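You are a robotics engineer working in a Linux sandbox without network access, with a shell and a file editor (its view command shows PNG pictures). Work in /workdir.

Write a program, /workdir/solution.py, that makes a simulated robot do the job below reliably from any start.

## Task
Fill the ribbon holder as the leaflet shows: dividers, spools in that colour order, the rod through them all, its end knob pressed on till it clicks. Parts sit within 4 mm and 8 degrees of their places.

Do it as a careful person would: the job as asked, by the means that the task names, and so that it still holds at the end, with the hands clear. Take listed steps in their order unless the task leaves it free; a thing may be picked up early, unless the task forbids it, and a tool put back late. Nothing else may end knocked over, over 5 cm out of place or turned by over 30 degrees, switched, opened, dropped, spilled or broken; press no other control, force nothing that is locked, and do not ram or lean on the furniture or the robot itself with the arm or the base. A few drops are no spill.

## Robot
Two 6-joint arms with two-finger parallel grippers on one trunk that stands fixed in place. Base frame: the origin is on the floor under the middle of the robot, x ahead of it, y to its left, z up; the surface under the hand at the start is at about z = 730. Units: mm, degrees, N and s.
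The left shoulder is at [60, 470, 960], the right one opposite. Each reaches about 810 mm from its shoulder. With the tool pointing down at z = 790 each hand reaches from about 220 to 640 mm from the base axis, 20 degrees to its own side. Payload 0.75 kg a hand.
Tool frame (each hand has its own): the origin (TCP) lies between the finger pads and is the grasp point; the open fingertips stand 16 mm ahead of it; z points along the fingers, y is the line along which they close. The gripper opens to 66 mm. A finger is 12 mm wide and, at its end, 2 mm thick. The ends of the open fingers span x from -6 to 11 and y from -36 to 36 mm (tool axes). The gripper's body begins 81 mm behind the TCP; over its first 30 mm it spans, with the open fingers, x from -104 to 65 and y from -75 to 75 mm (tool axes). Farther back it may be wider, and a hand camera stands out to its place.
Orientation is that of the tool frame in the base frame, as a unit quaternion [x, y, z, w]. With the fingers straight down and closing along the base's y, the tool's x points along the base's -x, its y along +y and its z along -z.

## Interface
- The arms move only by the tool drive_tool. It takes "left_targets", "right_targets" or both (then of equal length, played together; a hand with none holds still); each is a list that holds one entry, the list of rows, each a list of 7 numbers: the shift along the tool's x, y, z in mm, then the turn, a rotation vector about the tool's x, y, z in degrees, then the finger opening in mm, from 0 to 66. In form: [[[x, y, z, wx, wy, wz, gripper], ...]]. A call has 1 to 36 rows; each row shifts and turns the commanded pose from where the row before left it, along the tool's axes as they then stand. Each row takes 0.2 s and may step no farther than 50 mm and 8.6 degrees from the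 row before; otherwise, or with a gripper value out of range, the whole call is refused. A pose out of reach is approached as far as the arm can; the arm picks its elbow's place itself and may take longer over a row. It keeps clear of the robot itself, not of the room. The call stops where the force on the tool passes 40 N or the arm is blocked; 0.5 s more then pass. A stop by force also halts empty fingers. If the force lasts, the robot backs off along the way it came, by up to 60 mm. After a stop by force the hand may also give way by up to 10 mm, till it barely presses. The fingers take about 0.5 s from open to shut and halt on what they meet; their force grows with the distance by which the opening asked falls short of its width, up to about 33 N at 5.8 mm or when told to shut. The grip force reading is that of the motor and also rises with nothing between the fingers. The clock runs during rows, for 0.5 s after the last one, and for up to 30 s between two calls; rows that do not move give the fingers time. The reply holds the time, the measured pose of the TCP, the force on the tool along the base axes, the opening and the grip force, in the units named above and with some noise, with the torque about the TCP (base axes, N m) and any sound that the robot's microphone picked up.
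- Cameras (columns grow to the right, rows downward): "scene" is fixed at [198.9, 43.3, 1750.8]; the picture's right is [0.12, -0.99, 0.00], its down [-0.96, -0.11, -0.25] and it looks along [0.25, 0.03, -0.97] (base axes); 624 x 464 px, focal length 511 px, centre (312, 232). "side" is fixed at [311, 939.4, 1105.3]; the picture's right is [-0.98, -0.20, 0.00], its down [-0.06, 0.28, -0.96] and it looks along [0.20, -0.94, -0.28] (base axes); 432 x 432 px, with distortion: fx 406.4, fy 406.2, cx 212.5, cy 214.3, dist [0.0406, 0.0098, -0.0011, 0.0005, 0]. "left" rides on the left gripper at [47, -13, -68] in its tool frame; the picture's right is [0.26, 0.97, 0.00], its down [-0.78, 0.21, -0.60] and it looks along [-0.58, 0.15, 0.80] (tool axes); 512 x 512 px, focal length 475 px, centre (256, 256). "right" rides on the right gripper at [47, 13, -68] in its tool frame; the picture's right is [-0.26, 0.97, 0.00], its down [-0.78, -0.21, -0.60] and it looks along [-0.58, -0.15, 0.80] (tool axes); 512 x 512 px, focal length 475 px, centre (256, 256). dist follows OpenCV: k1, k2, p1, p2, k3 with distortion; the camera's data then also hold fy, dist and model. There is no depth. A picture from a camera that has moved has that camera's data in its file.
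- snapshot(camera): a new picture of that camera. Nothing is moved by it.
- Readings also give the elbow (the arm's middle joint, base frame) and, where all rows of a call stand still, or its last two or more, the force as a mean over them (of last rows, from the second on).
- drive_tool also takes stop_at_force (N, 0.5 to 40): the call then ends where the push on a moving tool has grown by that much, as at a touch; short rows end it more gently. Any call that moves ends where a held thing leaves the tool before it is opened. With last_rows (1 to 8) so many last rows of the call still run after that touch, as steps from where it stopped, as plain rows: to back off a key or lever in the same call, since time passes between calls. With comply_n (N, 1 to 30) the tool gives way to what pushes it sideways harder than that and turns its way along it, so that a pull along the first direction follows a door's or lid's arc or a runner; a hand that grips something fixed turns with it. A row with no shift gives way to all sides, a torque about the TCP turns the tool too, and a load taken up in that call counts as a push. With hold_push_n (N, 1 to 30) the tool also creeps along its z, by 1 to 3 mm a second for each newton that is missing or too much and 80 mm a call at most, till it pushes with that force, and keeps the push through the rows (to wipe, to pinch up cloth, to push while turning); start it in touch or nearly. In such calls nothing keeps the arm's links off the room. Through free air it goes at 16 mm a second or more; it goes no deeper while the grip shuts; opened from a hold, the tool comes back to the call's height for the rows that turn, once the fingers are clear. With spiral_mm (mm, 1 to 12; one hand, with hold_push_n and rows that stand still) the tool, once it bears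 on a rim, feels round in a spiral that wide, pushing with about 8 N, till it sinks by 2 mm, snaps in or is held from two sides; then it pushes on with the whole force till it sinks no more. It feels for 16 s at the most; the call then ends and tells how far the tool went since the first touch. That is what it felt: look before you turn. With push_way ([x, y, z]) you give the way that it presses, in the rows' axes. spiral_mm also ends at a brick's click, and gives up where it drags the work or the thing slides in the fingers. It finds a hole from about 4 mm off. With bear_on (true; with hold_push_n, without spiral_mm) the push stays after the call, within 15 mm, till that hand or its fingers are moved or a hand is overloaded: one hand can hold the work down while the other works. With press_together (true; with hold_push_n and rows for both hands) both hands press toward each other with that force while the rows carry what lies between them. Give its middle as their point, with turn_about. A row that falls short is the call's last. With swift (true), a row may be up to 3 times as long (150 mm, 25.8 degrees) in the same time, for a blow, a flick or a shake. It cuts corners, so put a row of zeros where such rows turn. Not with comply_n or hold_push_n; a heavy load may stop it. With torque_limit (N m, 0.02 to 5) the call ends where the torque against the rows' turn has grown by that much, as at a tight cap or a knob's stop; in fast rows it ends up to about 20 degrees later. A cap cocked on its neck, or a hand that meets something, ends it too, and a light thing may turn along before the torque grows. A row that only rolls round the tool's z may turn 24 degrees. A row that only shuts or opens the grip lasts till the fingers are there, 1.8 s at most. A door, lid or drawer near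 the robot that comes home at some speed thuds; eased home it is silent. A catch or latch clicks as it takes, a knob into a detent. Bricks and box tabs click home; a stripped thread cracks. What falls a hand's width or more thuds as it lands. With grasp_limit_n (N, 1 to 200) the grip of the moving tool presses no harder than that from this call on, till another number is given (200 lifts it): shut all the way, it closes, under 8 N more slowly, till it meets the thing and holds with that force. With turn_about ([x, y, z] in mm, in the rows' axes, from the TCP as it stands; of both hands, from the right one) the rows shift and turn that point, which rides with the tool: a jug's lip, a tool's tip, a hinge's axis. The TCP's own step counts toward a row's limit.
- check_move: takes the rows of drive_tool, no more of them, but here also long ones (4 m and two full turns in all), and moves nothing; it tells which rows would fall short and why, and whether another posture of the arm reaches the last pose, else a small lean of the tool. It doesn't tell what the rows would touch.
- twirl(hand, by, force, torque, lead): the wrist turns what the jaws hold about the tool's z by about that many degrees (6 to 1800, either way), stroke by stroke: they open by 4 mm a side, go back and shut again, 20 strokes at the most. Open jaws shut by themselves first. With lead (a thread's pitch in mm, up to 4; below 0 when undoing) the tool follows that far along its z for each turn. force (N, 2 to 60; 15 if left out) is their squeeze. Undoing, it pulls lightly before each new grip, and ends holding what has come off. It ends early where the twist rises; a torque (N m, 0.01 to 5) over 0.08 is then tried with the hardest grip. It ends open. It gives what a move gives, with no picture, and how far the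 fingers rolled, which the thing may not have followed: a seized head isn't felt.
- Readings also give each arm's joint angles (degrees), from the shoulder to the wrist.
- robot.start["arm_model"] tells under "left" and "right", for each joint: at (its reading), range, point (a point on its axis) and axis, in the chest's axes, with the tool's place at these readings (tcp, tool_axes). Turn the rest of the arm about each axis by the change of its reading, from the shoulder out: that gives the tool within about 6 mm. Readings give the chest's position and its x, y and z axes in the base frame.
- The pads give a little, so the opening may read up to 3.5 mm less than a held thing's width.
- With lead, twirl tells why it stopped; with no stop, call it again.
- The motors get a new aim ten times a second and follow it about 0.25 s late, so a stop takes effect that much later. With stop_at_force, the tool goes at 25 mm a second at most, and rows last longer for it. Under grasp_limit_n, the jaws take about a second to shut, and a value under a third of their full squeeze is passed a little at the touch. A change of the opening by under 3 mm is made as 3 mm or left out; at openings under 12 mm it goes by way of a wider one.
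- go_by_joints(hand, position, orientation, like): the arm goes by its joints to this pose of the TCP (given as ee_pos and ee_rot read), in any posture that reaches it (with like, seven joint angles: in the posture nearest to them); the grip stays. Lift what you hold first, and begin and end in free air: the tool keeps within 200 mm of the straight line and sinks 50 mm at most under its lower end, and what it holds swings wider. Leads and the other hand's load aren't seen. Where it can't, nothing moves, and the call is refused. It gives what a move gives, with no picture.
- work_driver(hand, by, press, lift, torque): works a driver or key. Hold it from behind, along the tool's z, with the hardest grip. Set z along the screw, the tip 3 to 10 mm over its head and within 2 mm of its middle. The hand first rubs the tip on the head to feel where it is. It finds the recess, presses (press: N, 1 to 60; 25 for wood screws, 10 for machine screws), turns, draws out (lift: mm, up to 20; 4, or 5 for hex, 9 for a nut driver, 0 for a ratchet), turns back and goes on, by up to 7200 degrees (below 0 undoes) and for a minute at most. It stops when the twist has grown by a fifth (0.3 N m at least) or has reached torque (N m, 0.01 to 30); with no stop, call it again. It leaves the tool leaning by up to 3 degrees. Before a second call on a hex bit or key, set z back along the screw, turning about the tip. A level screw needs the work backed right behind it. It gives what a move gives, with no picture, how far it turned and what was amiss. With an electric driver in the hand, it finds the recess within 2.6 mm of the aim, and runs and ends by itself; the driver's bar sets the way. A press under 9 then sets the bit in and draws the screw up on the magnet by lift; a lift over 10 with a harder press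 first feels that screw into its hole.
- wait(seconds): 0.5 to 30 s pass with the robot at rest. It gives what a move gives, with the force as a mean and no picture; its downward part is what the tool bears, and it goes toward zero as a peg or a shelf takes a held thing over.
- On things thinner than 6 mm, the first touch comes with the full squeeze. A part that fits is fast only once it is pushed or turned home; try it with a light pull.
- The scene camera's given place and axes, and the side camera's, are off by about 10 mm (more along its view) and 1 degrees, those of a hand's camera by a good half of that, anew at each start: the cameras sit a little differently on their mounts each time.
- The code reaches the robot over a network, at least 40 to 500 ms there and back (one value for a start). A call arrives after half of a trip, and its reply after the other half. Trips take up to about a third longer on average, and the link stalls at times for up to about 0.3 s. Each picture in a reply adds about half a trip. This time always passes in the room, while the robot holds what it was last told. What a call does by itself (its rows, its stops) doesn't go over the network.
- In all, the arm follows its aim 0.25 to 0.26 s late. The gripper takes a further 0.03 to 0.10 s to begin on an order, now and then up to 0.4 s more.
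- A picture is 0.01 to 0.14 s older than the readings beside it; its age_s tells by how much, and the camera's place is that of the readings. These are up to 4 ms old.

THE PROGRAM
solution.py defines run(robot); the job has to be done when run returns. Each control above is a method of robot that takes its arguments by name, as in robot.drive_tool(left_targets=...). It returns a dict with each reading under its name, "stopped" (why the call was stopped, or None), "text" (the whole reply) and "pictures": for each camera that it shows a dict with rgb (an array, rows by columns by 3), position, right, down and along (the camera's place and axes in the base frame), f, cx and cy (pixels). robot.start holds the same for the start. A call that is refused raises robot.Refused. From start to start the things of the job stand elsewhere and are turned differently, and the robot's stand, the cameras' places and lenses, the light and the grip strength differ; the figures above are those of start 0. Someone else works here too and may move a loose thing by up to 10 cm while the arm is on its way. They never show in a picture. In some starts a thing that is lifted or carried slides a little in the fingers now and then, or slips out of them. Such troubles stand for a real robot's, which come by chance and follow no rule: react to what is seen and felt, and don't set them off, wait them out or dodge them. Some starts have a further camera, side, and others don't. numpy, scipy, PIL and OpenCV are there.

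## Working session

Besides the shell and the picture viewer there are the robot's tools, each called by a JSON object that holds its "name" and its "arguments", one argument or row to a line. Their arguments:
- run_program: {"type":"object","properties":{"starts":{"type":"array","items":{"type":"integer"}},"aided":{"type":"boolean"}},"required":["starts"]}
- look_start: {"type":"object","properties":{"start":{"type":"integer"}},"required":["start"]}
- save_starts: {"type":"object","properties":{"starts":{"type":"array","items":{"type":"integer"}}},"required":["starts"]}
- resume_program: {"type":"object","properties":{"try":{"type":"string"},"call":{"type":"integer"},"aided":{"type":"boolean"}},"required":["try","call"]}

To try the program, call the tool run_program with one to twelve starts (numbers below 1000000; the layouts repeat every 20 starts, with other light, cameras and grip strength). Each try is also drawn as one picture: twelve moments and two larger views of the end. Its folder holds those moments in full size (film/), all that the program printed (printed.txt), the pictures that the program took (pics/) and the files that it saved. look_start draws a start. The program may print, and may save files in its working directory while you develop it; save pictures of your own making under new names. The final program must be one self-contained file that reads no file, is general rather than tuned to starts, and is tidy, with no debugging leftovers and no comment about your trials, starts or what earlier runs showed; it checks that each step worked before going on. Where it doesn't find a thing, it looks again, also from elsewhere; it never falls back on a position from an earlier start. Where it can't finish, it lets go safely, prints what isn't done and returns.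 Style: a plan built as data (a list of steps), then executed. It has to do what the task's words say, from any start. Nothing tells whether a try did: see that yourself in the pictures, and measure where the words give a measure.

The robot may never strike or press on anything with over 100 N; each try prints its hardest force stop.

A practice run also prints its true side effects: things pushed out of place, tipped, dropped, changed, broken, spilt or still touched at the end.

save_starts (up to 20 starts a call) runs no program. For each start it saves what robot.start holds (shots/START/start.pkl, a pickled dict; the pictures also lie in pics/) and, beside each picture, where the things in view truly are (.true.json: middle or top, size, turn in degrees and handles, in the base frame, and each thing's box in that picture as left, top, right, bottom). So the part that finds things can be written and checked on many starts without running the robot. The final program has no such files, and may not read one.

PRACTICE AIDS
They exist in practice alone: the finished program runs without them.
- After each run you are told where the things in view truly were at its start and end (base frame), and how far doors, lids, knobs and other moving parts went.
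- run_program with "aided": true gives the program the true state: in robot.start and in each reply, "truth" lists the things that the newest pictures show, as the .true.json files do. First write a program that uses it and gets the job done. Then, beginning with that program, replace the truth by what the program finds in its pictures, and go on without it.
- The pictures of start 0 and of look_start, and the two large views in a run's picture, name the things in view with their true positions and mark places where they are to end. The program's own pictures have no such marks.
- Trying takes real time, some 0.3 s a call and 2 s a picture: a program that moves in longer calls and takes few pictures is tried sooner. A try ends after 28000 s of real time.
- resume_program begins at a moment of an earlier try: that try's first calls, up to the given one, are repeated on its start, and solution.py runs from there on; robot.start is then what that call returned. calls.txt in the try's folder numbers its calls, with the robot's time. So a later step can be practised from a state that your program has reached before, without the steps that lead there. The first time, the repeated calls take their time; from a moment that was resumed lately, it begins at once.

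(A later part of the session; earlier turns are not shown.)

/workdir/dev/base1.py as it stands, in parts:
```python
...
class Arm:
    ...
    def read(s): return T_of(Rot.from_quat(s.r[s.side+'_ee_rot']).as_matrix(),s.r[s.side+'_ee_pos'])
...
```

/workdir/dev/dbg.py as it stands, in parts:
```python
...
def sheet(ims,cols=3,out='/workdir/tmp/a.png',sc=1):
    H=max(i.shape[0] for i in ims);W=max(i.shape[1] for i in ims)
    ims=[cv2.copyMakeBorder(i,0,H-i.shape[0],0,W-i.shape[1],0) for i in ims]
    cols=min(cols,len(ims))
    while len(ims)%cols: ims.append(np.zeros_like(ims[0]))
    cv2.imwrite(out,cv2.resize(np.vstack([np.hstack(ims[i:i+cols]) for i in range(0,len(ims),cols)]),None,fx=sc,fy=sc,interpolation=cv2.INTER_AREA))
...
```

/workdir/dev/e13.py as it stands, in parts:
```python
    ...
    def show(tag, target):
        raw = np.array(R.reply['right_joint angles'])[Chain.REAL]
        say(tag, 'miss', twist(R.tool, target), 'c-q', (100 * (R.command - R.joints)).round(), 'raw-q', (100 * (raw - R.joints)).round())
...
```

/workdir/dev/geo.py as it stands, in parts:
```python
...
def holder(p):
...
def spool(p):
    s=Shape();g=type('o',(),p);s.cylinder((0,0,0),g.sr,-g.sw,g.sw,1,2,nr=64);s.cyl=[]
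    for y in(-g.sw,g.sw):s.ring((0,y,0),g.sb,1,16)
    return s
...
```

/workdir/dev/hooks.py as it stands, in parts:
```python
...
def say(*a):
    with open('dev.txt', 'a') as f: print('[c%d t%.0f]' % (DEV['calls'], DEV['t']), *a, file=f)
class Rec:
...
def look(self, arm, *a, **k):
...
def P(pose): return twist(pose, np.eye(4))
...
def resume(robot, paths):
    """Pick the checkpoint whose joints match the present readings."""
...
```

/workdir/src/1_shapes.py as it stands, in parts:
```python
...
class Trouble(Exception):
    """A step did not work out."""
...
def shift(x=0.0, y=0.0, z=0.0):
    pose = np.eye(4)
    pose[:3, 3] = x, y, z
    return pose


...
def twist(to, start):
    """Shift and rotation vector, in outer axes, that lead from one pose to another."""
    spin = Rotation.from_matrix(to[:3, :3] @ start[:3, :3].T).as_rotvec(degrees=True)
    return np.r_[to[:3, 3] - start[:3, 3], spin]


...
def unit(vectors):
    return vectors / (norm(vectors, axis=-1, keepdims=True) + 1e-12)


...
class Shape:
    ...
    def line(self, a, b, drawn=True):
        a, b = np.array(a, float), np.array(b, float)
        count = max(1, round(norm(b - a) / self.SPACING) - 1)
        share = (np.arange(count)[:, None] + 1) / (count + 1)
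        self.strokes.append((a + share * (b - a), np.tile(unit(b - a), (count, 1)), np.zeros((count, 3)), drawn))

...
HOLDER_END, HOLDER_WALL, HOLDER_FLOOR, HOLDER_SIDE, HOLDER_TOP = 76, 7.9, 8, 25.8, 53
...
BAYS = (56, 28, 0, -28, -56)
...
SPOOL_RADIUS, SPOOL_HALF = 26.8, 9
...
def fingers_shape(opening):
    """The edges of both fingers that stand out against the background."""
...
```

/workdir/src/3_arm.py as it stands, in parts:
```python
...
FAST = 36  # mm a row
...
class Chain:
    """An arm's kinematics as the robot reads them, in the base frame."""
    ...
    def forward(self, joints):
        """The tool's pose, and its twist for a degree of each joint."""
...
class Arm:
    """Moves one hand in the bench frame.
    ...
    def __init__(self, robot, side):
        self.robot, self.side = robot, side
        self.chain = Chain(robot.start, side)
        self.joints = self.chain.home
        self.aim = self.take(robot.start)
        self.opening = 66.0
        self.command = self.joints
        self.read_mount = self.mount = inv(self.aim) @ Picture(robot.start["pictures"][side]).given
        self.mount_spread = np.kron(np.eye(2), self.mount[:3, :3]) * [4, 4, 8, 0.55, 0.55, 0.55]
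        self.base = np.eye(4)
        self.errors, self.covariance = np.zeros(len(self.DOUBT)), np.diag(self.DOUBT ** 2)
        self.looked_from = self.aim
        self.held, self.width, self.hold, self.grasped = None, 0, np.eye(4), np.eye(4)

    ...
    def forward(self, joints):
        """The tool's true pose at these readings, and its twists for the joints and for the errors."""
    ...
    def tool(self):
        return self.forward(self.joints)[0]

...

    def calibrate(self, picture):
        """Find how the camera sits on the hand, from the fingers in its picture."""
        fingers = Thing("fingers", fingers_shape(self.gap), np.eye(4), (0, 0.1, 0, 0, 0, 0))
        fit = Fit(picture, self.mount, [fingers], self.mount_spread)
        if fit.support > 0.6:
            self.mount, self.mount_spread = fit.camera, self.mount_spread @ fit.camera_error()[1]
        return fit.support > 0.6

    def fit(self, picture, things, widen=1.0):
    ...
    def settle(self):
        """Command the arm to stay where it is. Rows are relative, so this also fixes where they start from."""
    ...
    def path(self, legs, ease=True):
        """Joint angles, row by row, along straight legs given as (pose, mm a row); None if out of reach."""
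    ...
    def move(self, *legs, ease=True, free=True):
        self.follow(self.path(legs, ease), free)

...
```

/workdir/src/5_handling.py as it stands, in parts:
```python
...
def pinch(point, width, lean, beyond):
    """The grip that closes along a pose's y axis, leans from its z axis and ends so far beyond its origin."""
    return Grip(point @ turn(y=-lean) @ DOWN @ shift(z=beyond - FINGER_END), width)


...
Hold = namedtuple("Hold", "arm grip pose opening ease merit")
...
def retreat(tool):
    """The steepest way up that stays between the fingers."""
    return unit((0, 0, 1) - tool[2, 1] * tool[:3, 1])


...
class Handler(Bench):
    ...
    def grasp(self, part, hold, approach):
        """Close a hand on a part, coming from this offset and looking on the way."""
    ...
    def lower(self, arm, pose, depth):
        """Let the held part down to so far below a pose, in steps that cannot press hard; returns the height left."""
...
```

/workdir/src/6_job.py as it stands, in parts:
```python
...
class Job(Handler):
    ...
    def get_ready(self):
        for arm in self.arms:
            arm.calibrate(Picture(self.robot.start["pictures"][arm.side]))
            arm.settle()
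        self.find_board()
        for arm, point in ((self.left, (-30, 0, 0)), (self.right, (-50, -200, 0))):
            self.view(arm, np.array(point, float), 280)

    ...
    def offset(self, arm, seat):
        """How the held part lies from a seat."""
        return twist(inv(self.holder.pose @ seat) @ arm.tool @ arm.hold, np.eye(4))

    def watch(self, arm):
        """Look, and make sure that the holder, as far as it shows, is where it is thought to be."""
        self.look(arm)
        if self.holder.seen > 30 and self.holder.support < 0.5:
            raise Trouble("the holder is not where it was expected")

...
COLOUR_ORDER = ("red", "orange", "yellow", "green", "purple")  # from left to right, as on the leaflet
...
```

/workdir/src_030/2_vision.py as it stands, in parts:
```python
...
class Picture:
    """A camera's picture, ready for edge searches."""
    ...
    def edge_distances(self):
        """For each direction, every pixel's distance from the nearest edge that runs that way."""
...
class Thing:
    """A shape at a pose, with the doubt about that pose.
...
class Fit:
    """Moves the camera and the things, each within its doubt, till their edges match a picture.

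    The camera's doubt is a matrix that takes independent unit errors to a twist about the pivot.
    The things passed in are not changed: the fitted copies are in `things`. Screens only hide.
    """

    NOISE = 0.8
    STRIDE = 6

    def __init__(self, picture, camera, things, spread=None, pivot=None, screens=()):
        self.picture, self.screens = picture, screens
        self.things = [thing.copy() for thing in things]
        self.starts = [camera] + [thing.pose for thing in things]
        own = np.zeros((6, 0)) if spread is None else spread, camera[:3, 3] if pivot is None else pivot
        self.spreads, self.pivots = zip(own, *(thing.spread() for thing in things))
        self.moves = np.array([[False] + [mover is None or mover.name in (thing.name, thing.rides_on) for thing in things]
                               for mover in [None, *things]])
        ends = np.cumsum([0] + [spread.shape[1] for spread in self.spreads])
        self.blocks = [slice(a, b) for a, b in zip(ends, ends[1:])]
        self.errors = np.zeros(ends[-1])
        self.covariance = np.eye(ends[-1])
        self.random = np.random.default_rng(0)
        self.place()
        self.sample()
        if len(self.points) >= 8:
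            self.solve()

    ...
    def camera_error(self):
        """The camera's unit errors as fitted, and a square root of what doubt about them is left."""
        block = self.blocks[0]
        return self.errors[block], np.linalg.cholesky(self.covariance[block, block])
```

View /workdir/tmp/a.png

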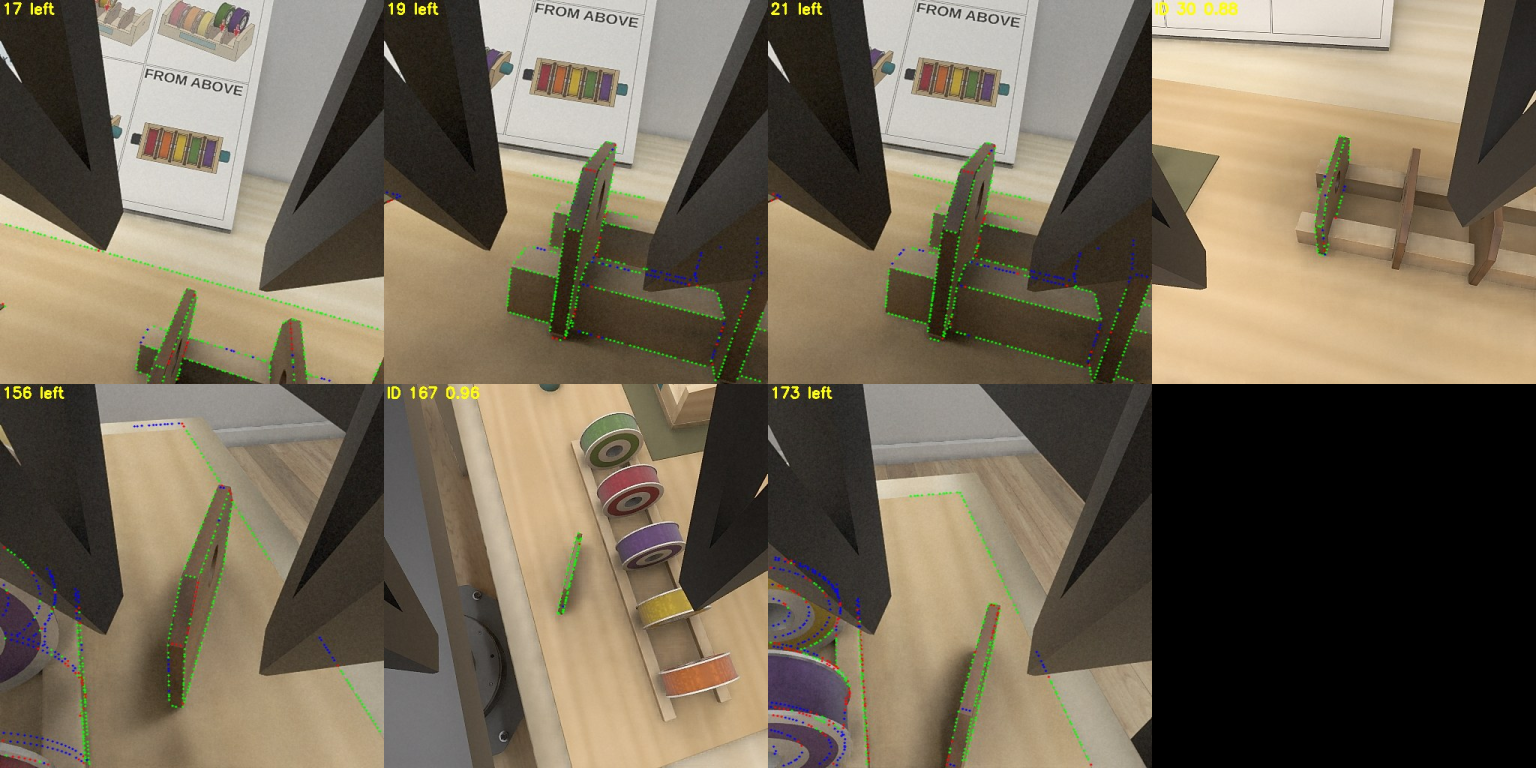

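```bash
cd /workdir && cat > dev/cal.py <<'E'
import sys;sys.path.insert(0,'/workdir/dev');from reach import *
def starts():
    S={}
    for f in sorted(glob.glob('/workdir/runs/03[0-9]*/cp_get_ready.pkl')+glob.glob('/workdir/runs/0[4-9]*/cp_get_ready.pkl')): S[int(f.split('start')[1].split('/')[0])]=f
    for f in glob.glob('/workdir/shots/*/start.pkl'): S.setdefault(int(f.split('/')[-2]),f)
    return S
def load(f):
    d=pickle.load(open(f,'rb'));r=R();r.start=d.get('start',d);return r
if __name__=='__main__':
    S=starts();ims=[]
    for n in sorted(S):
        r=load(S[n]);out=[]
        for side in('left','right'):
            a=Arm(r,side);p=Picture(r.start['pictures'][side])
            fit=Fit(p,a.mount,[Thing("fingers", fingers_shape(a.gap), np.eye(4), (0, 0.1, 0, 0, 0, 0))],a.mount_spread)
            out.append('%d/%.2f %s'%(len(fit.points),fit.support,fit.errors[:6].round(1)))
            if n==53 or fit.support<.8: ims.append(show(fit,label='%d %s %.2f'%(n,side,fit.support)))
        if n>=41 or n==53: print(n,*out)
    sheet(ims,4,sc=.7)
E
python3 dev/cal.py
```

```text
41 103/0.85 [-0.5  2.   1.4  1.   2.2 -1.5] 102/1.00 [-0.7  0.8  0.8 -0.2  0.1  0.5]
42 104/1.00 [ 1.5  1.2 -0.   1.2  0.4 -0.3] 83/1.00 [-0.8  0.   1.8  0.2 -0.6  0.1]
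43 114/1.00 [ 0.1  1.6  0.1 -1.4 -0.2 -0.6] 124/0.97 [ 0.4  1.2 -0.8 -0.6 -0.6  0.9]
44 129/1.00 [-0.6  2.3 -1.3 -0.1 -0.7 -0.8] 113/1.00 [-0.7  1.4  0.1 -0.9 -0.4  0.3]
46 102/1.00 [-0.1 -0.3  1.1  0.4  0.6  0.3] 101/1.00 [-0.   1.4  1.3 -0.1 -1.3  0.1]
47 111/1.00 [-0.2  0.6  0.6 -0.1  0.5 -0.2] 121/1.00 [ 0.1  1.9 -0.4 -0.7 -0.1 -0.7]
48 96/1.00 [ 1.3  0.3  0.8  0.6  0.5 -0.8] 122/1.00 [ 0.7 -0.2 -0.1 -0.2 -0.6 -0.4]
49 116/1.00 [-0.2 -0.1  0.2  0.3 -1.3  0.5] 135/1.00 [ 2.6  0.8  0.1 -0.4 -1.  -0.2]
50 93/1.00 [ 0.4  0.4  1.5  0.9  0.7 -0.2] 123/1.00 [ 1.3  1.5  0.5 -0.6 -0.5 -0.4]
51 119/0.75 [-0.7  3.4  0.6 -1.3 -1.7  0.6] 127/0.96 [ 1.8  0.8 -1.7 -1.   0.5  0.3]
52 88/1.00 [-0.8  0.8  2.4 -1.4  0.3  0.8] 87/1.00 [-0.7  0.1  1.7  0.4 -0.2  0.4]
53 127/0.50 [-2.2  0.5  0.4  1.  -0.  -0.8] 106/1.00 [-0.5  0.   0.6 -0.8 -0.1 -0.4]
54 115/1.00 [ 0.5  0.9 -0.1  0.7  0.7 -0.3] 129/0.99 [ 1.7  0.7  0.1 -0.5 -0.5 -0.5]
55 128/0.98 [-2.   0.9  0.3 -0.2  0.6  0. ] 108/1.00 [-0.3 -0.   0.4  0.3 -0.6  0.6]
56 125/1.00 [-0.4  1.1 -0.7  0.8 -0.5 -0.7] 108/0.99 [ 2.4 -0.2  1.5 -0.3 -0.4  0.8]
57 113/0.99 [-1.4  0.6  1.  -0.7  0.7 -1.4] 106/1.00 [-0.   0.3  1.  -0.4 -0.1  0.6]
58 110/1.00 [ 0.3  2.2  0.6 -1.2  0.4  0.2] 119/1.00 [ 0.4  1.3  0.5 -0.5  1.2 -0.4]
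59 124/1.00 [ 0.5  0.9 -1.5 -0.  -0.1  1.6] 83/1.00 [-0.5  0.   2.1  0.2  0.3  0.5]
60 110/1.00 [ 0.6 -0.3 -0.3  0.  -0.1 -0.5] 128/1.00 [ 0.2 -0.5 -1.2  0.  -0.5 -0.6]
```

View /workdir/tmp/a.png

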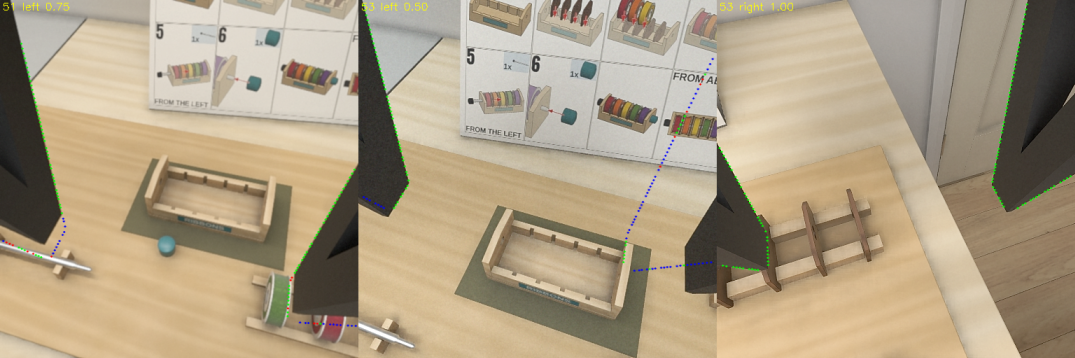

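```bash
cd /workdir && cat > dev/cal2.py <<'E'
import sys;sys.path.insert(0,'/workdir/dev');from cal import *
S=starts();rng=np.random.default_rng(1);res={};t0=time.time();E=[]
_rng=np.random.default_rng
for n in sorted(S):
    r=load(S[n])
    for side in('left','right'):
        a=Arm(r,side);shot=r.start['pictures'][side];line=[]
        for mode in (0,1.7,2.2):
            p=Picture(shot)
            if mode:
                q=Picture(shot);lvl=np.percentile(np.sqrt(q.light.mean(2)),3);q.light=np.minimum(q.light,np.float32((mode*lvl)**2));p.distances=q.edge_distances()
            sup=[]
            for seed in range(3):
                np.random.default_rng=lambda s,seed=seed:_rng(seed)
                fit=Fit(p,a.mount,[Thing("fingers", fingers_shape(a.gap), np.eye(4), (0, 0.1, 0, 0, 0, 0))],a.mount_spread);sup.append(fit.support)
                if fit.support>.95 and mode==0 and seed==0: E.append(fit.errors[:6])
            res.setdefault(mode,[]).append(sup);line.append(np.round(sup,2))
        if np.min(line)<.9: print(n,side,'lvl %.0f'%lvl,*line)
for m,v in res.items(): print(m,(np.array(v)<.9).mean(),(np.array(v).max(1)<.9).sum(),len(v))
print(time.time()-t0,np.mean(E,0),np.std(E,0))
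E
python3 dev/cal2.py
```

```text
0 left lvl 20 [1. 1. 1.] [0.71 0.76 0.76] [1.   1.   0.86]
0 right lvl 22 [1. 1. 1.] [0.65 0.65 0.65] [1. 1. 1.]
4 left lvl 22 [0.88 0.89 0.86] [0.99 0.99 0.63] [0.89 0.87 0.89]
9 right lvl 27 [1. 1. 1.] [1.   1.   0.83] [0.83 1.   1.  ]
11 left lvl 14 [1. 1. 1.] [0.87 0.74 0.87] [0.87 0.87 0.87]
12 left lvl 19 [1. 1. 1.] [0.74 0.68 1.  ] [1. 1. 1.]
13 left lvl 21 [1. 1. 1.] [0.64 0.64 0.64] [1. 1. 1.]
14 right lvl 21 [0.99 0.99 0.99] [0.74 0.59 0.74] [0.99 0.99 0.99]
16 left lvl 17 [0.99 0.99 0.99] [0.69 0.86 0.86] [0.99 0.99 0.99]
18 left lvl 21 [1. 1. 1.] [0.73 0.73 0.73] [1. 1. 1.]
19 left lvl 28 [1. 1. 1.] [0.88 1.   1.  ] [1. 1. 1.]
41 left lvl 23 [0.85 1.   1.  ] [1.   0.66 0.51] [1. 1. 1.]
41 right lvl 19 [1. 1. 1.] [0.41 0.41 0.46] [1. 1. 1.]
43 right lvl 24 [0.97 0.97 0.97] [0.58 0.73 0.58] [0.97 0.97 0.97]
44 left lvl 19 [1. 1. 1.] [0.38 0.25 0.33] [0.76 0.76 0.64]
51 left lvl 20 [0.75 0.96 0.96] [0.96 0.96 0.96] [0.96 0.96 0.96]
51 right lvl 20 [0.96 0.96 0.96] [0.59 0.6  0.6 ] [0.96 0.96 0.96]
52 right lvl 28 [1. 1. 1.] [1.   0.83 1.  ] [1. 1. 1.]
53 left lvl 27 [0.5 1.  1. ] [1. 1. 1.] [1. 1. 1.]
56 left lvl 12 [1. 1. 1.] [0.45 0.75 0.43] [0.78 0.78 0.85]
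58 left lvl 22 [1. 1. 1.] [1.   1.   0.81] [1. 1. 1.]
60 left lvl 17 [1. 1. 1.] [0.59 0.18 0.59] [0.56 0.57 1.  ]
60 right lvl 23 [1. 1. 1.] [0.66 0.55 0.62] [1. 1. 1.]
0 0.02564102564102564 1 78
1.7 0.21794871794871795 14 78
2.2 0.06837606837606838 4 78
66.85018658638 [ 0.02  0.56  0.36 -0.09  0.05 -0.02] [0.92 0.87 0.92 0.65 0.64 0.6 ]
```

```bash
cd /workdir && for s in 52 55 58 60; do echo == $s; grep -E "SEATED .* spool|centre" runs/034_start$s/dev.txt | sed -E 's/holder.*//; s/\[c[0-9]+ t[0-9]+\]//' | tr '\n' ' ' | tr -s ' ' | cut -c1-700; echo; done; grep -E "FEED" runs/034_start52/dev.txt | cut -c1-190
```

```text
== 52
 centre 0.2 SEATED red spool [ 2.8 2.9 0.8 -0.1 0. 0. ] centre -0.6 SEATED orange spool [-4. -0.4 1.2 0.1 -0. -0.4] centre -0.2 SEATED yellow spool [ 1.2 0. 1.5 -0.1 0. -0.3] centre 0.0 SEATED green spool [ 2.6 -0.1 1. -1. 0. -0.8] centre 0.2 SEATED purple spool [-3.3 -1.9 0.7 -0.1 0. -0.3] 

== 55
 centre 0.3 SEATED red spool [-1.1 2.2 0.9 0.1 0. 0.2] centre -1.0 centre -1.0 centre -0.5 SEATED orange spool [-1.5 2.2 0.9 -0.1 -0. 1.4] centre 0.0 SEATED yellow spool [-3.4 -0. 1.3 -0.9 -0. -0.3] centre 0.1 SEATED green spool [-4.2 -1. 1.1 -0.1 -0. -0.4] centre 0.3 SEATED purple spool [ 2.3 2.6 1.3 -0.2 -0. 1.3] 

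== 58
 centre -0.8 centre -0.6 SEATED red spool [-1.2 -0.9 1. 0.1 0. -0. ] centre -0.1 SEATED orange spool [-0.3 0.1 1.6 0.1 0. -0.5] centre -0.1 SEATED yellow spool [-4.2 0.1 0.9 0. 0. -0.2] centre -0.5 SEATED green spool [-1.9 -2.8 0.6 -0.1 -0. -0.4] centre 0.8 centre 0.6 centre 0.3 SEATED purple spool [ 2.3 1.5 0.7 -0.3 -0. 0.4] 

== 60
 centre 0.0 SEATED red spool [-4.2 -1. 1.4 -0.4 0. -1.5] centre -0.1 SEATED orange spool [-2.8 -0.6 1.4 -0.2 0. -0.3] centre 0.4 SEATED yellow spool [ 1.9 -0.6 0.6 -1. 0. -2.7] centre 0.3 SEATED green spool [-0.7 -0.3 1.4 -0.1 -0. -1. ] centre 1.1 centre -0.5 SEATED purple spool [-1.5 0.1 2.2 0. 0. 0.3] 

[c333 t573]   FEED 164.2 [0. 0.] [  0.7 164.5  -0.3  -0.3   0.2  -0. ] tip [0.5 0.5 0.5] [ 7.6  1.5 -4.6] holder [ 2.8 -4.   0.4] hold [0.2 0.1 0.  0.3 0.2 0. ]
[c335 t575]   FEED 155.5 [0. 0.] [  0.1 156.3  -0.5  -0.4   0.1  -0. ] tip [ 0.  -7.7  0.6] [ 7.7  1.1 -4. ] holder [ 2.7 -3.9  0.2] hold [ 0.2  0.1  0.1  0.3  0.2 -0. ]
[c337 t577]   FEED 147.3 [0. 0.] [  0.5 147.8   0.4  -0.   -0.1   0. ] tip [  0.6 -16.2   0.4] [ 6.   1.2 -4.9] holder [ 2.9 -3.6  0.3] hold [ 0.2  0.1  0.1  0.3  0.2 -0. ]
[c339 t579]   FEED 138.8 [0. 0.] [ -0.3 139.1   0.2   0.   -0.2   0.1] tip [ -0.1 -24.9   0.2] [ 4.6  1.7 -0.8] holder [ 3.  -3.3  0.4] hold [ 0.2  0.1  0.1  0.3  0.2 -0. ]
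[c341 t581]   FEED 130.1 [0. 0.] [ -0.1 130.7   0.5   0.1  -0.3   0.1] tip [  0.1 -33.3   0.2] [-5.9  0.   1.5] holder [ 2.8 -3.1  0.3] hold [ 0.2  0.1  0.1  0.3  0.3 -0. ]
[c343 t583]   FEED 121.7 [0. 0.] [  0.6 121.9   0.3  -0.1   0.1   0.1] tip [  0.8 -42.1   0.6] [-6.9 -0.1  1.8] holder [ 2.8 -2.8  0.2] hold [0.2 0.1 0.1 0.3 0.3 0. ]
[c345 t585]   FEED 112.9 [0. 0.] [  0.3 113.    0.4  -0.   -0.   -0.2] tip [ -0.3 -51.    0.6] [ 3.9  0.9 -2. ] holder [ 2.9 -2.4  0.4] hold [ 0.2  0.1  0.1  0.3  0.3 -0. ]
[c347 t587]   FEED 104.0 [0. 0.] [ -0.7 105.7   0.8  -0.1  -0.1   0.4] tip [  0.5 -58.3   1.1] [ 1.1 -0.1 -0.9] holder [ 2.4 -3.2 -0.2] hold [0.2 0.1 0.1 0.3 0.3 0. ]
[c349 t589]   FEED 96.7 [0. 0.] [-0.2 96.9  0.8  0.3 -0.1  0.3] tip [  0.7 -67.1  -0.1] [-7.4  1.1  2.4] holder [ 2.1 -3.2 -0.6] hold [0.2 0.1 0.1 0.3 0.4 0. ]
[c351 t591]   FEED 87.9 [0. 0.] [-0.4 88.6  0.6  0.2  0.2  0.5] tip [  1.  -75.4   0.1] [-6.4  1.   2.2] holder [ 2.4 -3.1 -1.1] hold [0.2 0.1 0.1 0.4 0.4 0. ]
[c353 t593]   FEED 79.6 [0. 0.] [ 0.3 80.8  0.6  0.2  0.1  0. ] tip [  0.4 -83.2   0.2] [-6.7  0.6  3. ] holder [ 2.9 -3.1 -1.1] hold [0.2 0.1 0.1 0.4 0.4 0. ]
[c355 t594]   FEED 71.8 [0. 0.] [ 0.  72.9  0.4  0.1 -0.2  0.2] tip [  0.5 -91.1  -0. ] [-3.5  1.7  2.1] holder [ 2.9 -2.9 -1.2] hold [0.2 0.1 0.1 0.5 0.3 0. ]
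[c357 t596]   FEED 63.9 [0. 0.] [-0.7 65.1  0.4  0.   0.1  0.4] tip [  0.5 -98.9   0.4] [-5.4  1.2  2. ] holder [ 2.8 -3.  -1.5] hold [0.2 0.1 0.1 0.6 0.2 0.1]
[c359 t598]   FEED 56.1 [0. 0.] [-0.5 56.5  0.9 -0.   0.2  0.6] tip [   1.2 -107.4    1. ] [-5.2  1.2  2.1] holder [ 3.1 -2.2 -1.8] hold [0.2 0.1 0.  0.6 0.2 0.1]
[c361 t600]   FEED 47.5 [0. 0.] [ 0.7 48.2  0.4  0.  -0.1 -0.2] tip [   0.2 -115.8    0.3] [-7.1  2.3  2.2] holder [ 3.4 -2.3 -1.7] hold [0.2 0.1 0.1 0.6 0.3 0.1]
[c363 t602]   FEED 39.2 [0. 0.] [-0.1 40.   0.6 -0.   0.2 -0.2] tip [  -0.7 -124.     0.6] [-6.2  1.6  1.4] holder [ 3.7 -2.3 -1.7] hold [0.2 0.1 0.1 0.6 0.3 0.1]
[c365 t604]   FEED 31.0 [0. 0.] [ 0.1 31.4  0.5  0.   0.1 -0.3] tip [  -0.7 -132.6    0.4] [-5.9  1.9  2.5] holder [ 3.9 -2.  -1.7] hold [0.2 0.1 0.1 0.6 0.3 0.1]
[c367 t606]   FEED 22.4 [0. 0.] [ 0.5 23.6  1.3  0.   0.1 -0.2] tip [   0.  -140.4    1.3] [-5.8  2.1  2.2] holder [ 3.7 -2.7 -1.7] hold [0.2 0.1 0.1 0.6 0.3 0.1]
[c369 t609]   FEED 14.6 [0. 0.] [ 0.6 15.1  0.5 -0.   0.2 -0.3] tip [  -0.2 -148.9    0.5] [-6.6  2.   2.4] holder [ 4.  -2.3 -1.5] hold [0.2 0.1 0.1 0.6 0.3 0.1]
[c371 t611]   FEED 6.1 [0. 0.] [ 1.   5.1  0.3 -0.   0.1 -0.4] tip [  -0.2 -158.9    0.4] [-5.5  1.5  1.9] holder [ 4.8 -1.7 -1. ] hold [0.2 0.1 0.1 0.6 0.3 0.1]
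[c373 t612]   FEED -1.0 [0. 0.] [-0.6 -0.   0.3  0.   0.4 -0.3] tip [  -1.4 -164.     0.3] [ 1.3  0.6 -1.5] holder [ 5.2 -1.6 -0.9] hold [0.2 0.1 0.1 0.6 0.3 0.1]
```

```bash
cd /workdir && cat > dev/rel.py <<'E'
import sys,re;sys.path.insert(0,'/workdir/dev');from cal import *
for d in sys.argv[1:]:
    r=load(d+'/cp_get_ready.pkl');C=[Chain(r.start,s) for s in('right','left')]
    J={int(l[0]):l for l in np.loadtxt(d+'/joints.txt')};L=open(d+'/dev.txt').read().split('\n')
    for i,l in enumerate(L):
        if 'SEATED' in l and 'spool' in l:
            c=[x for x in L[:i] if 'centre' in x][-1];n=int(re.findall(r'\[c(\d+)',c)[0]);ch=C[int(J[n][1])]
            T=[ch.forward(J[k][8:14])[0] for k in range(n,n+5)]
            over=[x for x in L[:i] if 'lower' in x][-1]
            dy=[ (inv(T[0])@t)[1,3]*np.sign(T[0][1,1]) for t in T[1:]]
            print(d[-2:],'rl'[int(J[n][1])],l.split('SEATED')[1].split('holder')[0][:26].ljust(26),c.split('centre')[1],'z',over.split('[')[2].split()[2] if over.split('[')[2].split() else '', 'dy',np.round(dy,1),'dz',np.round([t[2,3]-T[0][2,3] for t in T[1:4]],1))
E
python3 dev/rel.py runs/034_start{52,55,58,56}; grep -B3 "SEATED red" runs/034_start52/dev.txt | cut -c1-150; n=$(grep "SEATED red" runs/034_start52/dev.txt | sed -E 's/\[c([0-9]+).*/\1/'); m=$(grep "SEATED green" runs/034_start58/dev.txt | sed -E 's/\[c([0-9]+).*/\1/'); python3 - <<E
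import sys;sys.path.insert(0,'dev');from dbg import *
import re
def last(d,n):
    fs=sorted(glob.glob(d+'/v*.jpg'));return [cv2.imread(f) for f in fs if int(f[-7:-4])<=n][-2:]
sheet(last('runs/034_start52',$n)+last('runs/034_start58',$m),4,sc=.8)
E
```

```text
52 l  red spool [ 2.8  2.9  0.8  0.2 z 0.9 dy [0.2 0.7 1.  2.4] dz [-0.2  0.   0.1]
52 l  orange spool [-4.  -0.4    -0.6 z 0.6 dy [0.  0.2 0.2 0.2] dz [-0.1  0.1  0.2]
52 l  yellow spool [ 1.2  0.     -0.2 z 0.7 dy [ 0.2 -0.5 -0.3 -1.3] dz [-0.1  0.7  0.7]
52 l  green spool [ 2.6 -0.1  1  0.0 z 0.2 dy [ 0.2 -0.6 -0.5  0.1] dz [0.5 0.9 1. ]
52 l  purple spool [-3.3 -1.9    0.2 z -0.4 dy [-0.2 -0.  -0.2 -0.5] dz [0.  0.2 0.2]
55 l  red spool [-1.1  2.2  0.9  0.3 z -0.1 dy [ 0.7  0.7  0.1 -0.4] dz [-0.6 -0.2 -0.5]
55 l  orange spool [-1.5  2.2    -0.5 z 1.5 dy [-0.5  0.1 -0.2  0. ] dz [0.  0.1 0.2]
55 l  yellow spool [-3.4 -0.     0.0 z 0.7 dy [ 0.   0.3 -0.1 -0.7] dz [0.1 0.3 0.3]
55 l  green spool [-4.2 -1.   1  0.1 z 0.8 dy [-0.  -0.1  0.  -0.1] dz [-0.   0.3  0.4]
55 l  purple spool [ 2.3  2.6    0.3 z 0.1 dy [ 0.1 -0.4 -0.5 -0.9] dz [0.  1.5 1.6]
58 l  red spool [-1.2 -0.9  1.   -0.6 z 0.3 dy [ 0.1 -0.6 -0.7 -2.1] dz [0.1 0.4 0.6]
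58 l  orange spool [-0.3  0.1    -0.1 z 0.9 dy [-0.   0.1  0.2 -1.3] dz [0.1 0.4 0.5]
58 l  yellow spool [-4.2  0.1    -0.1 z 1.5 dy [-0.1  0.1  0.5 -1.6] dz [0.  0.1 0.2]
58 l  green spool [-1.9 -2.8  0  -0.5 z 1. dy [-1.2 -0.7 -1.2 -3.2] dz [ 0.2 -0.   0.1]
58 l  purple spool [ 2.3  1.5    0.3 z -1.4 dy [-0.   0.1  0.1 -1. ] dz [0.4 0.9 1.3]
56 l  red spool [-4.4  0.3  2.   0.6 z -0.7 dy [ 0.4 -1.2 -1.   0.7] dz [-0.2 -0.1 -0.1]
56 l  orange spool [ 2.3 -0.9    -0.2 z 1.4 dy [ 0.2 -0.3 -0.1  1.3] dz [-0.1  0.1  0.1]
56 l  yellow spool [-3.8 -1.1    -0.2 z 1.2 dy [-0.1 -0.2 -0.4  1.2] dz [0.1 0.5 0.6]
56 l  green spool [ 0.5  0.   0  -0.2 z 0.5 dy [ 0.1 -0.1 -0.1  0.4] dz [0.3 0.6 0.7]
56 l  purple spool [ 0.9  0.     -0.2 z -0.2 dy [-0.   1.   1.   2.4] dz [-0.3  0.   0.1]
[c207 t371]   lower 0.0 [ 0.7  0.2  0.9 -0.2 -0.   0. ] [ 1.3 -1.4  1.6]
[c207 t371]   centre 0.2
[c213 t379]   look l n827 sup0.92 dtool [0.9 0.4 1.5 0.1 0.  0.1] board:160/1.00 holder:272/0.91 d1:89/0.78 d2:101/0.86 d3:73/0.96 red:127/0.97 
[c213 t379] SEATED red spool [ 2.8  2.9  0.8 -0.1  0.   0. ] holder [ 3.2 -0.5  0.8  0.   0.   0.6]
```

View /workdir/tmp/a.png

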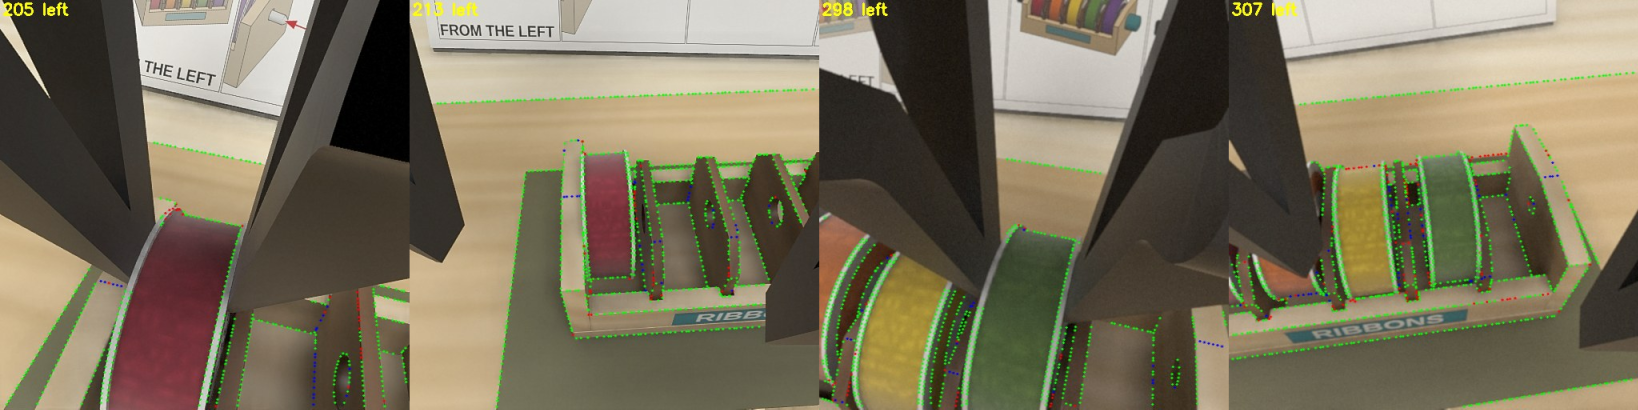

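```bash
cd /workdir && python3 - <<'E'
def sub(f,a,b,n=1):
    s=open(f).read(); assert s.count(a)>=1,(f,a); open(f,'w').write(s.replace(a,b) if n==0 else s.replace(a,b,n))
sub('src/2_vision.py','''    STRIDE = 6
''','''    STRIDE = 6
    random = np.random.default_rng(0)
''')
sub('src/2_vision.py','''        self.random = np.random.default_rng(0)
''','')
sub('src/3_arm.py','''    def calibrate(self, picture):
        """Find how the camera sits on the hand, from the fingers in its picture."""
        fingers = Thing("fingers", fingers_shape(self.gap), np.eye(4), (0, 0.1, 0, 0, 0, 0))
        fit = Fit(picture, self.mount, [fingers], self.mount_spread)
        if fit.support > 0.6:
            self.mount, self.mount_spread = fit.camera, self.mount_spread @ fit.camera_error()[1]
        return fit.support > 0.6
''','''    def calibrate(self):
        """Find how the camera sits on the hand, from the fingers in its picture."""
        spread = np.kron(np.eye(2), self.read_mount[:3, :3]) * [4, 4, 8, 0.55, 0.55, 0.55]
        for opening in (66, 50, 35):
            self.grip(opening)
            picture = self.picture()
            fingers = Thing("fingers", fingers_shape(self.gap), np.eye(4), (0, 0.1, 0, 0, 0, 0))
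            fit = max((Fit(picture, self.read_mount, [fingers], spread) for _ in range(6)), key=lambda fit: fit.support)
            say('calibrate', self.side, opening, len(fit.points), '%.2f' % fit.support, fit.errors)  #dev
            if fit.support > 0.85:
                self.mount, self.opening = fit.camera, 66
                return
        raise Trouble(f"the {self.side} camera does not make out its fingers")
''')
sub('src/3_arm.py','''        self.mount_spread = np.kron(np.eye(2), self.mount[:3, :3]) * [4, 4, 8, 0.55, 0.55, 0.55]
''','')
sub('src/6_job.py','''            arm.calibrate(Picture(self.robot.start["pictures"][arm.side]))
            arm.settle()
''','''            arm.settle()
            arm.calibrate()
''')
E
cat > dev/e18.py <<'E'

def run(robot):
    robot = Rec(robot)
    job = resume(robot, ['034_start55/cp_lay_spoolorange.pkl']); arm = job.left
    rng = np.random.default_rng(0); res = {}
    def seen(spool, seat):
        job.look(arm, spool, (2, 2, 2, 1.5, 0, 2)); return P(inv(job.holder.pose @ seat) @ spool.pose)
    for n in range(48):
        bay = n // 24; spool = job.spools[COLOUR_ORDER[bay]]; seat = shift(0, BAYS[bay], HOLDER_FLOOR + SPOOL_RADIUS)
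        soft, deep = n % 2, n // 2 % 2
        depth = 9 if deep else 6
        grip = pinch(shift(z=SPOOL_RADIUS - depth), 18, 20, 0)
        now = P(inv(job.holder.pose @ seat) @ spool.pose)
        spool.pose = job.holder.pose @ seat @ shift(*now[:2]); spool.rides_on = None
        up = 0
        if bay == 0 and deep: grip = pinch(shift(z=SPOOL_RADIUS - 6), 18, 20, 0); up = 3
        try:
            job.grasp(spool, Hold(arm, grip, spool.pose, 25, 0, 0), np.array([0, 0, 25.]))
        except Trouble as e: say('TROUBLE', e); spool.pose = job.holder.pose @ seat; arm.move((shift(z=30) @ arm.tool, 7)); continue
        arm.move((job.holder.pose @ seat @ shift(z=8) @ inv(arm.hold), 5), free=False); job.watch(arm)
        job.lower(arm, job.holder.pose @ seat @ shift(z=up), 0)
        off = job.offset(arm, seat)
        arm.held = None; spool.pose = arm.tool @ arm.hold; spool.rides_on = 'holder'; t0 = arm.tool
        arm.grip(*([17.4, 23] if soft else [23])); d1 = twist(arm.tool, t0)[1]
        spool.pose = job.holder.pose @ seat @ shift(*off[:2]); a = seen(spool, seat)
        away = unit(retreat(arm.tool) - arm.tool[:3, 2]); t0 = arm.tool
        arm.move((shift(*22 * away) @ arm.tool, 7), (shift(*40 * away) @ arm.tool, FAST), ease=False); d2 = twist(arm.tool, t0)[1]
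        spool.pose = job.holder.pose @ seat @ shift(*a[:2]); b = seen(spool, seat)
        say('CYCLE', bay, 'soft', soft, 'deep', deep, 'held', off[:4], 'hand %.1f' % d1, 'open', a[[0, 1, 3]], 'hand %.1f' % d2, 'away', b[[0, 1]])
        res.setdefault((bay, soft, deep), []).append(round(b[1] - off[1], 1))
    for k, v in res.items(): say('RES', k, np.array(v))
E
dev/b.sh dev/e18.py; grep CHECKPOINT runs/034_start55/dev.txt | tr '\n' ' '
```

```text
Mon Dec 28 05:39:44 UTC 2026
[c13 t25] CHECKPOINT get_ready [c35 t66] CHECKPOINT slot_divider0 [c82 t164] CHECKPOINT slot_divider1 [c129 t263] CHECKPOINT slot_divider2 [c173 t349] CHECKPOINT slot_divider3 [c193 t382] CHECKPOINT lay_spoolred [c240 t462] CHECKPOINT lay_spoolorange [c261 t496] CHECKPOINT lay_spoolyellow [c282 t530] CHECKPOINT lay_spoolgreen [c302 t562] CHECKPOINT lay_spoolpurple [c365 t646] CHECKPOINT thread_rod [c408 t748] CHECKPOINT both [c418 t759] CHECKPOINT started [c430 t776] CHECKPOINT fit_knob [c436 t794] CHECKPOINT stand_clear 
```

{"name": "resume_program", "arguments": {
  "try": "034_start55",
  "call": 240,
  "aided": true
}}

```text
start 55: the program ran to its end; ended at 1774 s after 1131 calls; force stops 0; side effects: none; picture: runs/035_start55/film.png
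truly, at the start (base frame, mm): ribbon spool middle [330.0, 25.0, 765.0], turned 0.0 degrees; ribbon spool middle [330.0, -131.0, 765.0], turned 0.0 degrees; ribbon spool middle [330.0, -79.0, 765.0], turned 0.0 degrees; ribbon spool middle [330.0, 77.0, 765.0], turned 0.0 degrees; ribbon spool middle [330.0, -27.0, 765.0], turned 0.0 degrees; divider middle [480.0, -18.0, 759.0], turned -90.0 degrees; divider middle [480.0, -58.0, 759.0], turned -90.0 degrees; divider middle [480.0, -98.0, 759.0], turned -90.0 degrees; divider middle [480.0, -138.0, 759.0], turned -90.0 degrees; spool rod middle [310.0, 374.0, 757.0], turned -179.0 degrees; end knob middle [357.0, 166.0, 748.0], turned 152.0 degrees; ribbon holder middle [440.0, 172.0, 767.0], turned -90.0 degrees; ribbon work board middle [400.0, 172.0, 744.0], turned -90.0 degrees; ribbon holder leaflet middle [716.0, 116.0, 863.0], turned -96.0 degrees
truly, at the end (base frame, mm): ribbon spool middle [441.0, 237.0, 775.0], turned -2.0 degrees; ribbon spool middle [439.0, 210.0, 775.0], turned -1.0 degrees; ribbon spool middle [330.0, -79.0, 766.0], turned 0.0 degrees; ribbon spool middle [330.0, 77.0, 766.0], turned 0.0 degrees; ribbon spool middle [330.0, -27.0, 766.0], turned 0.0 degrees; divider middle [440.0, 221.0, 769.0], turned -91.0 degrees; divider middle [440.0, 192.0, 769.0], turned -91.0 degrees; divider middle [439.0, 165.0, 769.0], turned -91.0 degrees; divider middle [439.0, 136.0, 769.0], turned 89.0 degrees; spool rod middle [310.0, 374.0, 757.0], turned -179.0 degrees; end knob middle [357.0, 166.0, 748.0], turned 152.0 degrees; ribbon holder middle [439.0, 178.0, 767.0], turned -91.0 degrees; ribbon work board middle [400.0, 172.0, 744.0], turned -90.0 degrees; ribbon holder leaflet middle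 [716.0, 116.0, 863.0], turned -96.0 degrees
```

```bash
cd /workdir && grep -E "RES|TROUBLE" runs/035_start55/dev.txt | cut -c1-150; grep CYCLE runs/035_start55/dev.txt | cut -d' ' -f4- | tr -s ' ' | awk 'NR<=12 || (NR>24 && NR<=36)'
```

```text
[c240 t462] RESUMED 034_start55/cp_lay_spoolorange.pkl
[c1155 t1517] TROUBLE the orange spool was not gripped
[c1206 t1577] TROUBLE the orange spool was not gripped
[c1286 t1671] TROUBLE the orange spool was not gripped
[c1307 t1696] TROUBLE the orange spool was not gripped
[c1328 t1720] TROUBLE the orange spool was not gripped
[c1349 t1746] TROUBLE the orange spool was not gripped
[c1370 t1772] TROUBLE the orange spool was not gripped
[c1371 t1774] RES (0, 0, 0) [ 0.2  0.2 -0.1 -2.4  0.2 -0.9]
[c1371 t1774] RES (0, 1, 0) [-1.   1.5  0.2 -0.6 -2.7  0.5]
[c1371 t1774] RES (0, 0, 1) [ 2.   1.2 -1.7 -0.8  1.4  0.3]
[c1371 t1774] RES (0, 1, 1) [ 1.1  1.2  0.7 -1.7 -1.8  1.2]
[c1371 t1774] RES (1, 0, 0) [ 0.2 -2.1  1.2 -0.5]
[c1371 t1774] RES (1, 1, 0) [ 0.   1.1  0.3 -0.5  1.9]
[c1371 t1774] RES (1, 0, 1) [ 0.9 -0.5  0.6  2.1]
[c1371 t1774] RES (1, 1, 1) [ 0.7  1.  -0.3  1. ]
0 soft 0 deep 0 held [-1.1 -0.1 0.7 0.1] hand 0.0 open [-0.5 -0.5 0.1] hand -0.8 away [-0.2 0.1]
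0 soft 1 deep 0 held [-0.3 -0.2 0. -0.1] hand -0.0 open [-0.6 -1.2 0.1] hand -1.0 away [ 0. -1.2]
0 soft 0 deep 1 held [ 0.4 -0.8 2.7 -0.1] hand -0.2 open [0.3 0.3 0. ] hand -0.7 away [0.7 1.2]
0 soft 1 deep 1 held [ 1.4 0.8 3.7 -0. ] hand 0.8 open [2.9 2. 1.2] hand -0.5 away [2.7 1.9]
0 soft 0 deep 0 held [-0.2 0.4 0.4 0.1] hand 0.0 open [2.5 0.7 1.3] hand 0.2 away [2.5 0.6]
0 soft 1 deep 0 held [-0.3 0.8 0.7 0. ] hand -0.2 open [-0.8 1.4 0.1] hand -0.7 away [-0.2 2.3]
0 soft 0 deep 1 held [-0.2 0.1 3.1 0.1] hand 0.3 open [-0.3 0.6 0.1] hand 0.4 away [0.6 1.2]
0 soft 1 deep 1 held [0.2 0.4 3.8 0.3] hand 0.3 open [-1. 0.8 0.1] hand -0.4 away [-0.4 1.6]
0 soft 0 deep 0 held [0.4 0.9 0.6 0.1] hand 0.4 open [-0. -0.2 -0.3] hand -0.7 away [0.8 0.8]
0 soft 1 deep 0 held [-0.6 0.5 0.7 0.2] hand 0.1 open [0.2 0.7 1.3] hand -0.5 away [0.3 0.7]
0 soft 0 deep 1 held [ 1.4 -0.2 5.1 -0.1] hand -0.2 open [ 0.1 -1.9 0.1] hand 0.5 away [ 0.2 -2. ]
0 soft 1 deep 1 held [ 1.3 -0.1 4.6 -0.2] hand 0.5 open [0.4 0.7 1.3] hand 1.0 away [0.4 0.5]
1 soft 0 deep 0 held [-0.9 0.4 2. 0. ] hand 1.6 open [-2.4 0.8 1.1] hand 1.4 away [-2.6 0.6]
1 soft 1 deep 0 held [ 0.2 -0.2 3.1 -0. ] hand 0.8 open [-1. -1. 0.2] hand 0.6 away [-0.6 -0.2]
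1 soft 0 deep 1 held [-1.2 1.3 1.1 -0.1] hand 0.5 open [-3.6 1.3 1.2] hand 0.7 away [-3.3 2.2]
1 soft 1 deep 1 held [-1.7 1.7 2.1 -0. ] hand 1.5 open [-3.8 1.8 0.2] hand -0.9 away [-3.5 2.5]
1 soft 0 deep 0 held [-1.6 1.1 2.6 -0. ] hand 1.2 open [-3.1 -0.2 0.4] hand -1.6 away [-3.3 -1. ]
1 soft 1 deep 0 held [-1.9 1.6 2. 0.1] hand 1.3 open [-3. 2.7 1. ] hand 0.0 away [-3. 2.6]
1 soft 0 deep 1 held [ 0. -0.5 6.2 -0.5] hand 1.9 open [-3. -0.2 0.2] hand -0.6 away [-3.5 -1. ]
1 soft 1 deep 1 held [-1.9 2. 2.7 0.3] hand 1.7 open [-3.6 3. 1.1] hand 0.0 away [-3.7 3. ]
1 soft 0 deep 0 held [-1. 0.6 5. -0.3] hand 1.6 open [-3.9 0.7 -0.3] hand -1.6 away [-3.3 1.8]
1 soft 1 deep 0 held [-0.9 2.3 3.4 0.2] hand 1.3 open [-2.3 2.2 1.2] hand 0.6 away [-2.2 2.6]
1 soft 0 deep 1 held [-0.9 1.2 3.6 0. ] hand 1.5 open [-1.2 1.9 1.3] hand -0.5 away [-2. 1.8]
1 soft 1 deep 1 held [-0.3 0.3 4.9 -0.4] hand 1.8 open [-3. -0.3 0.1] hand 0.2 away [-2.7 0. ]
```

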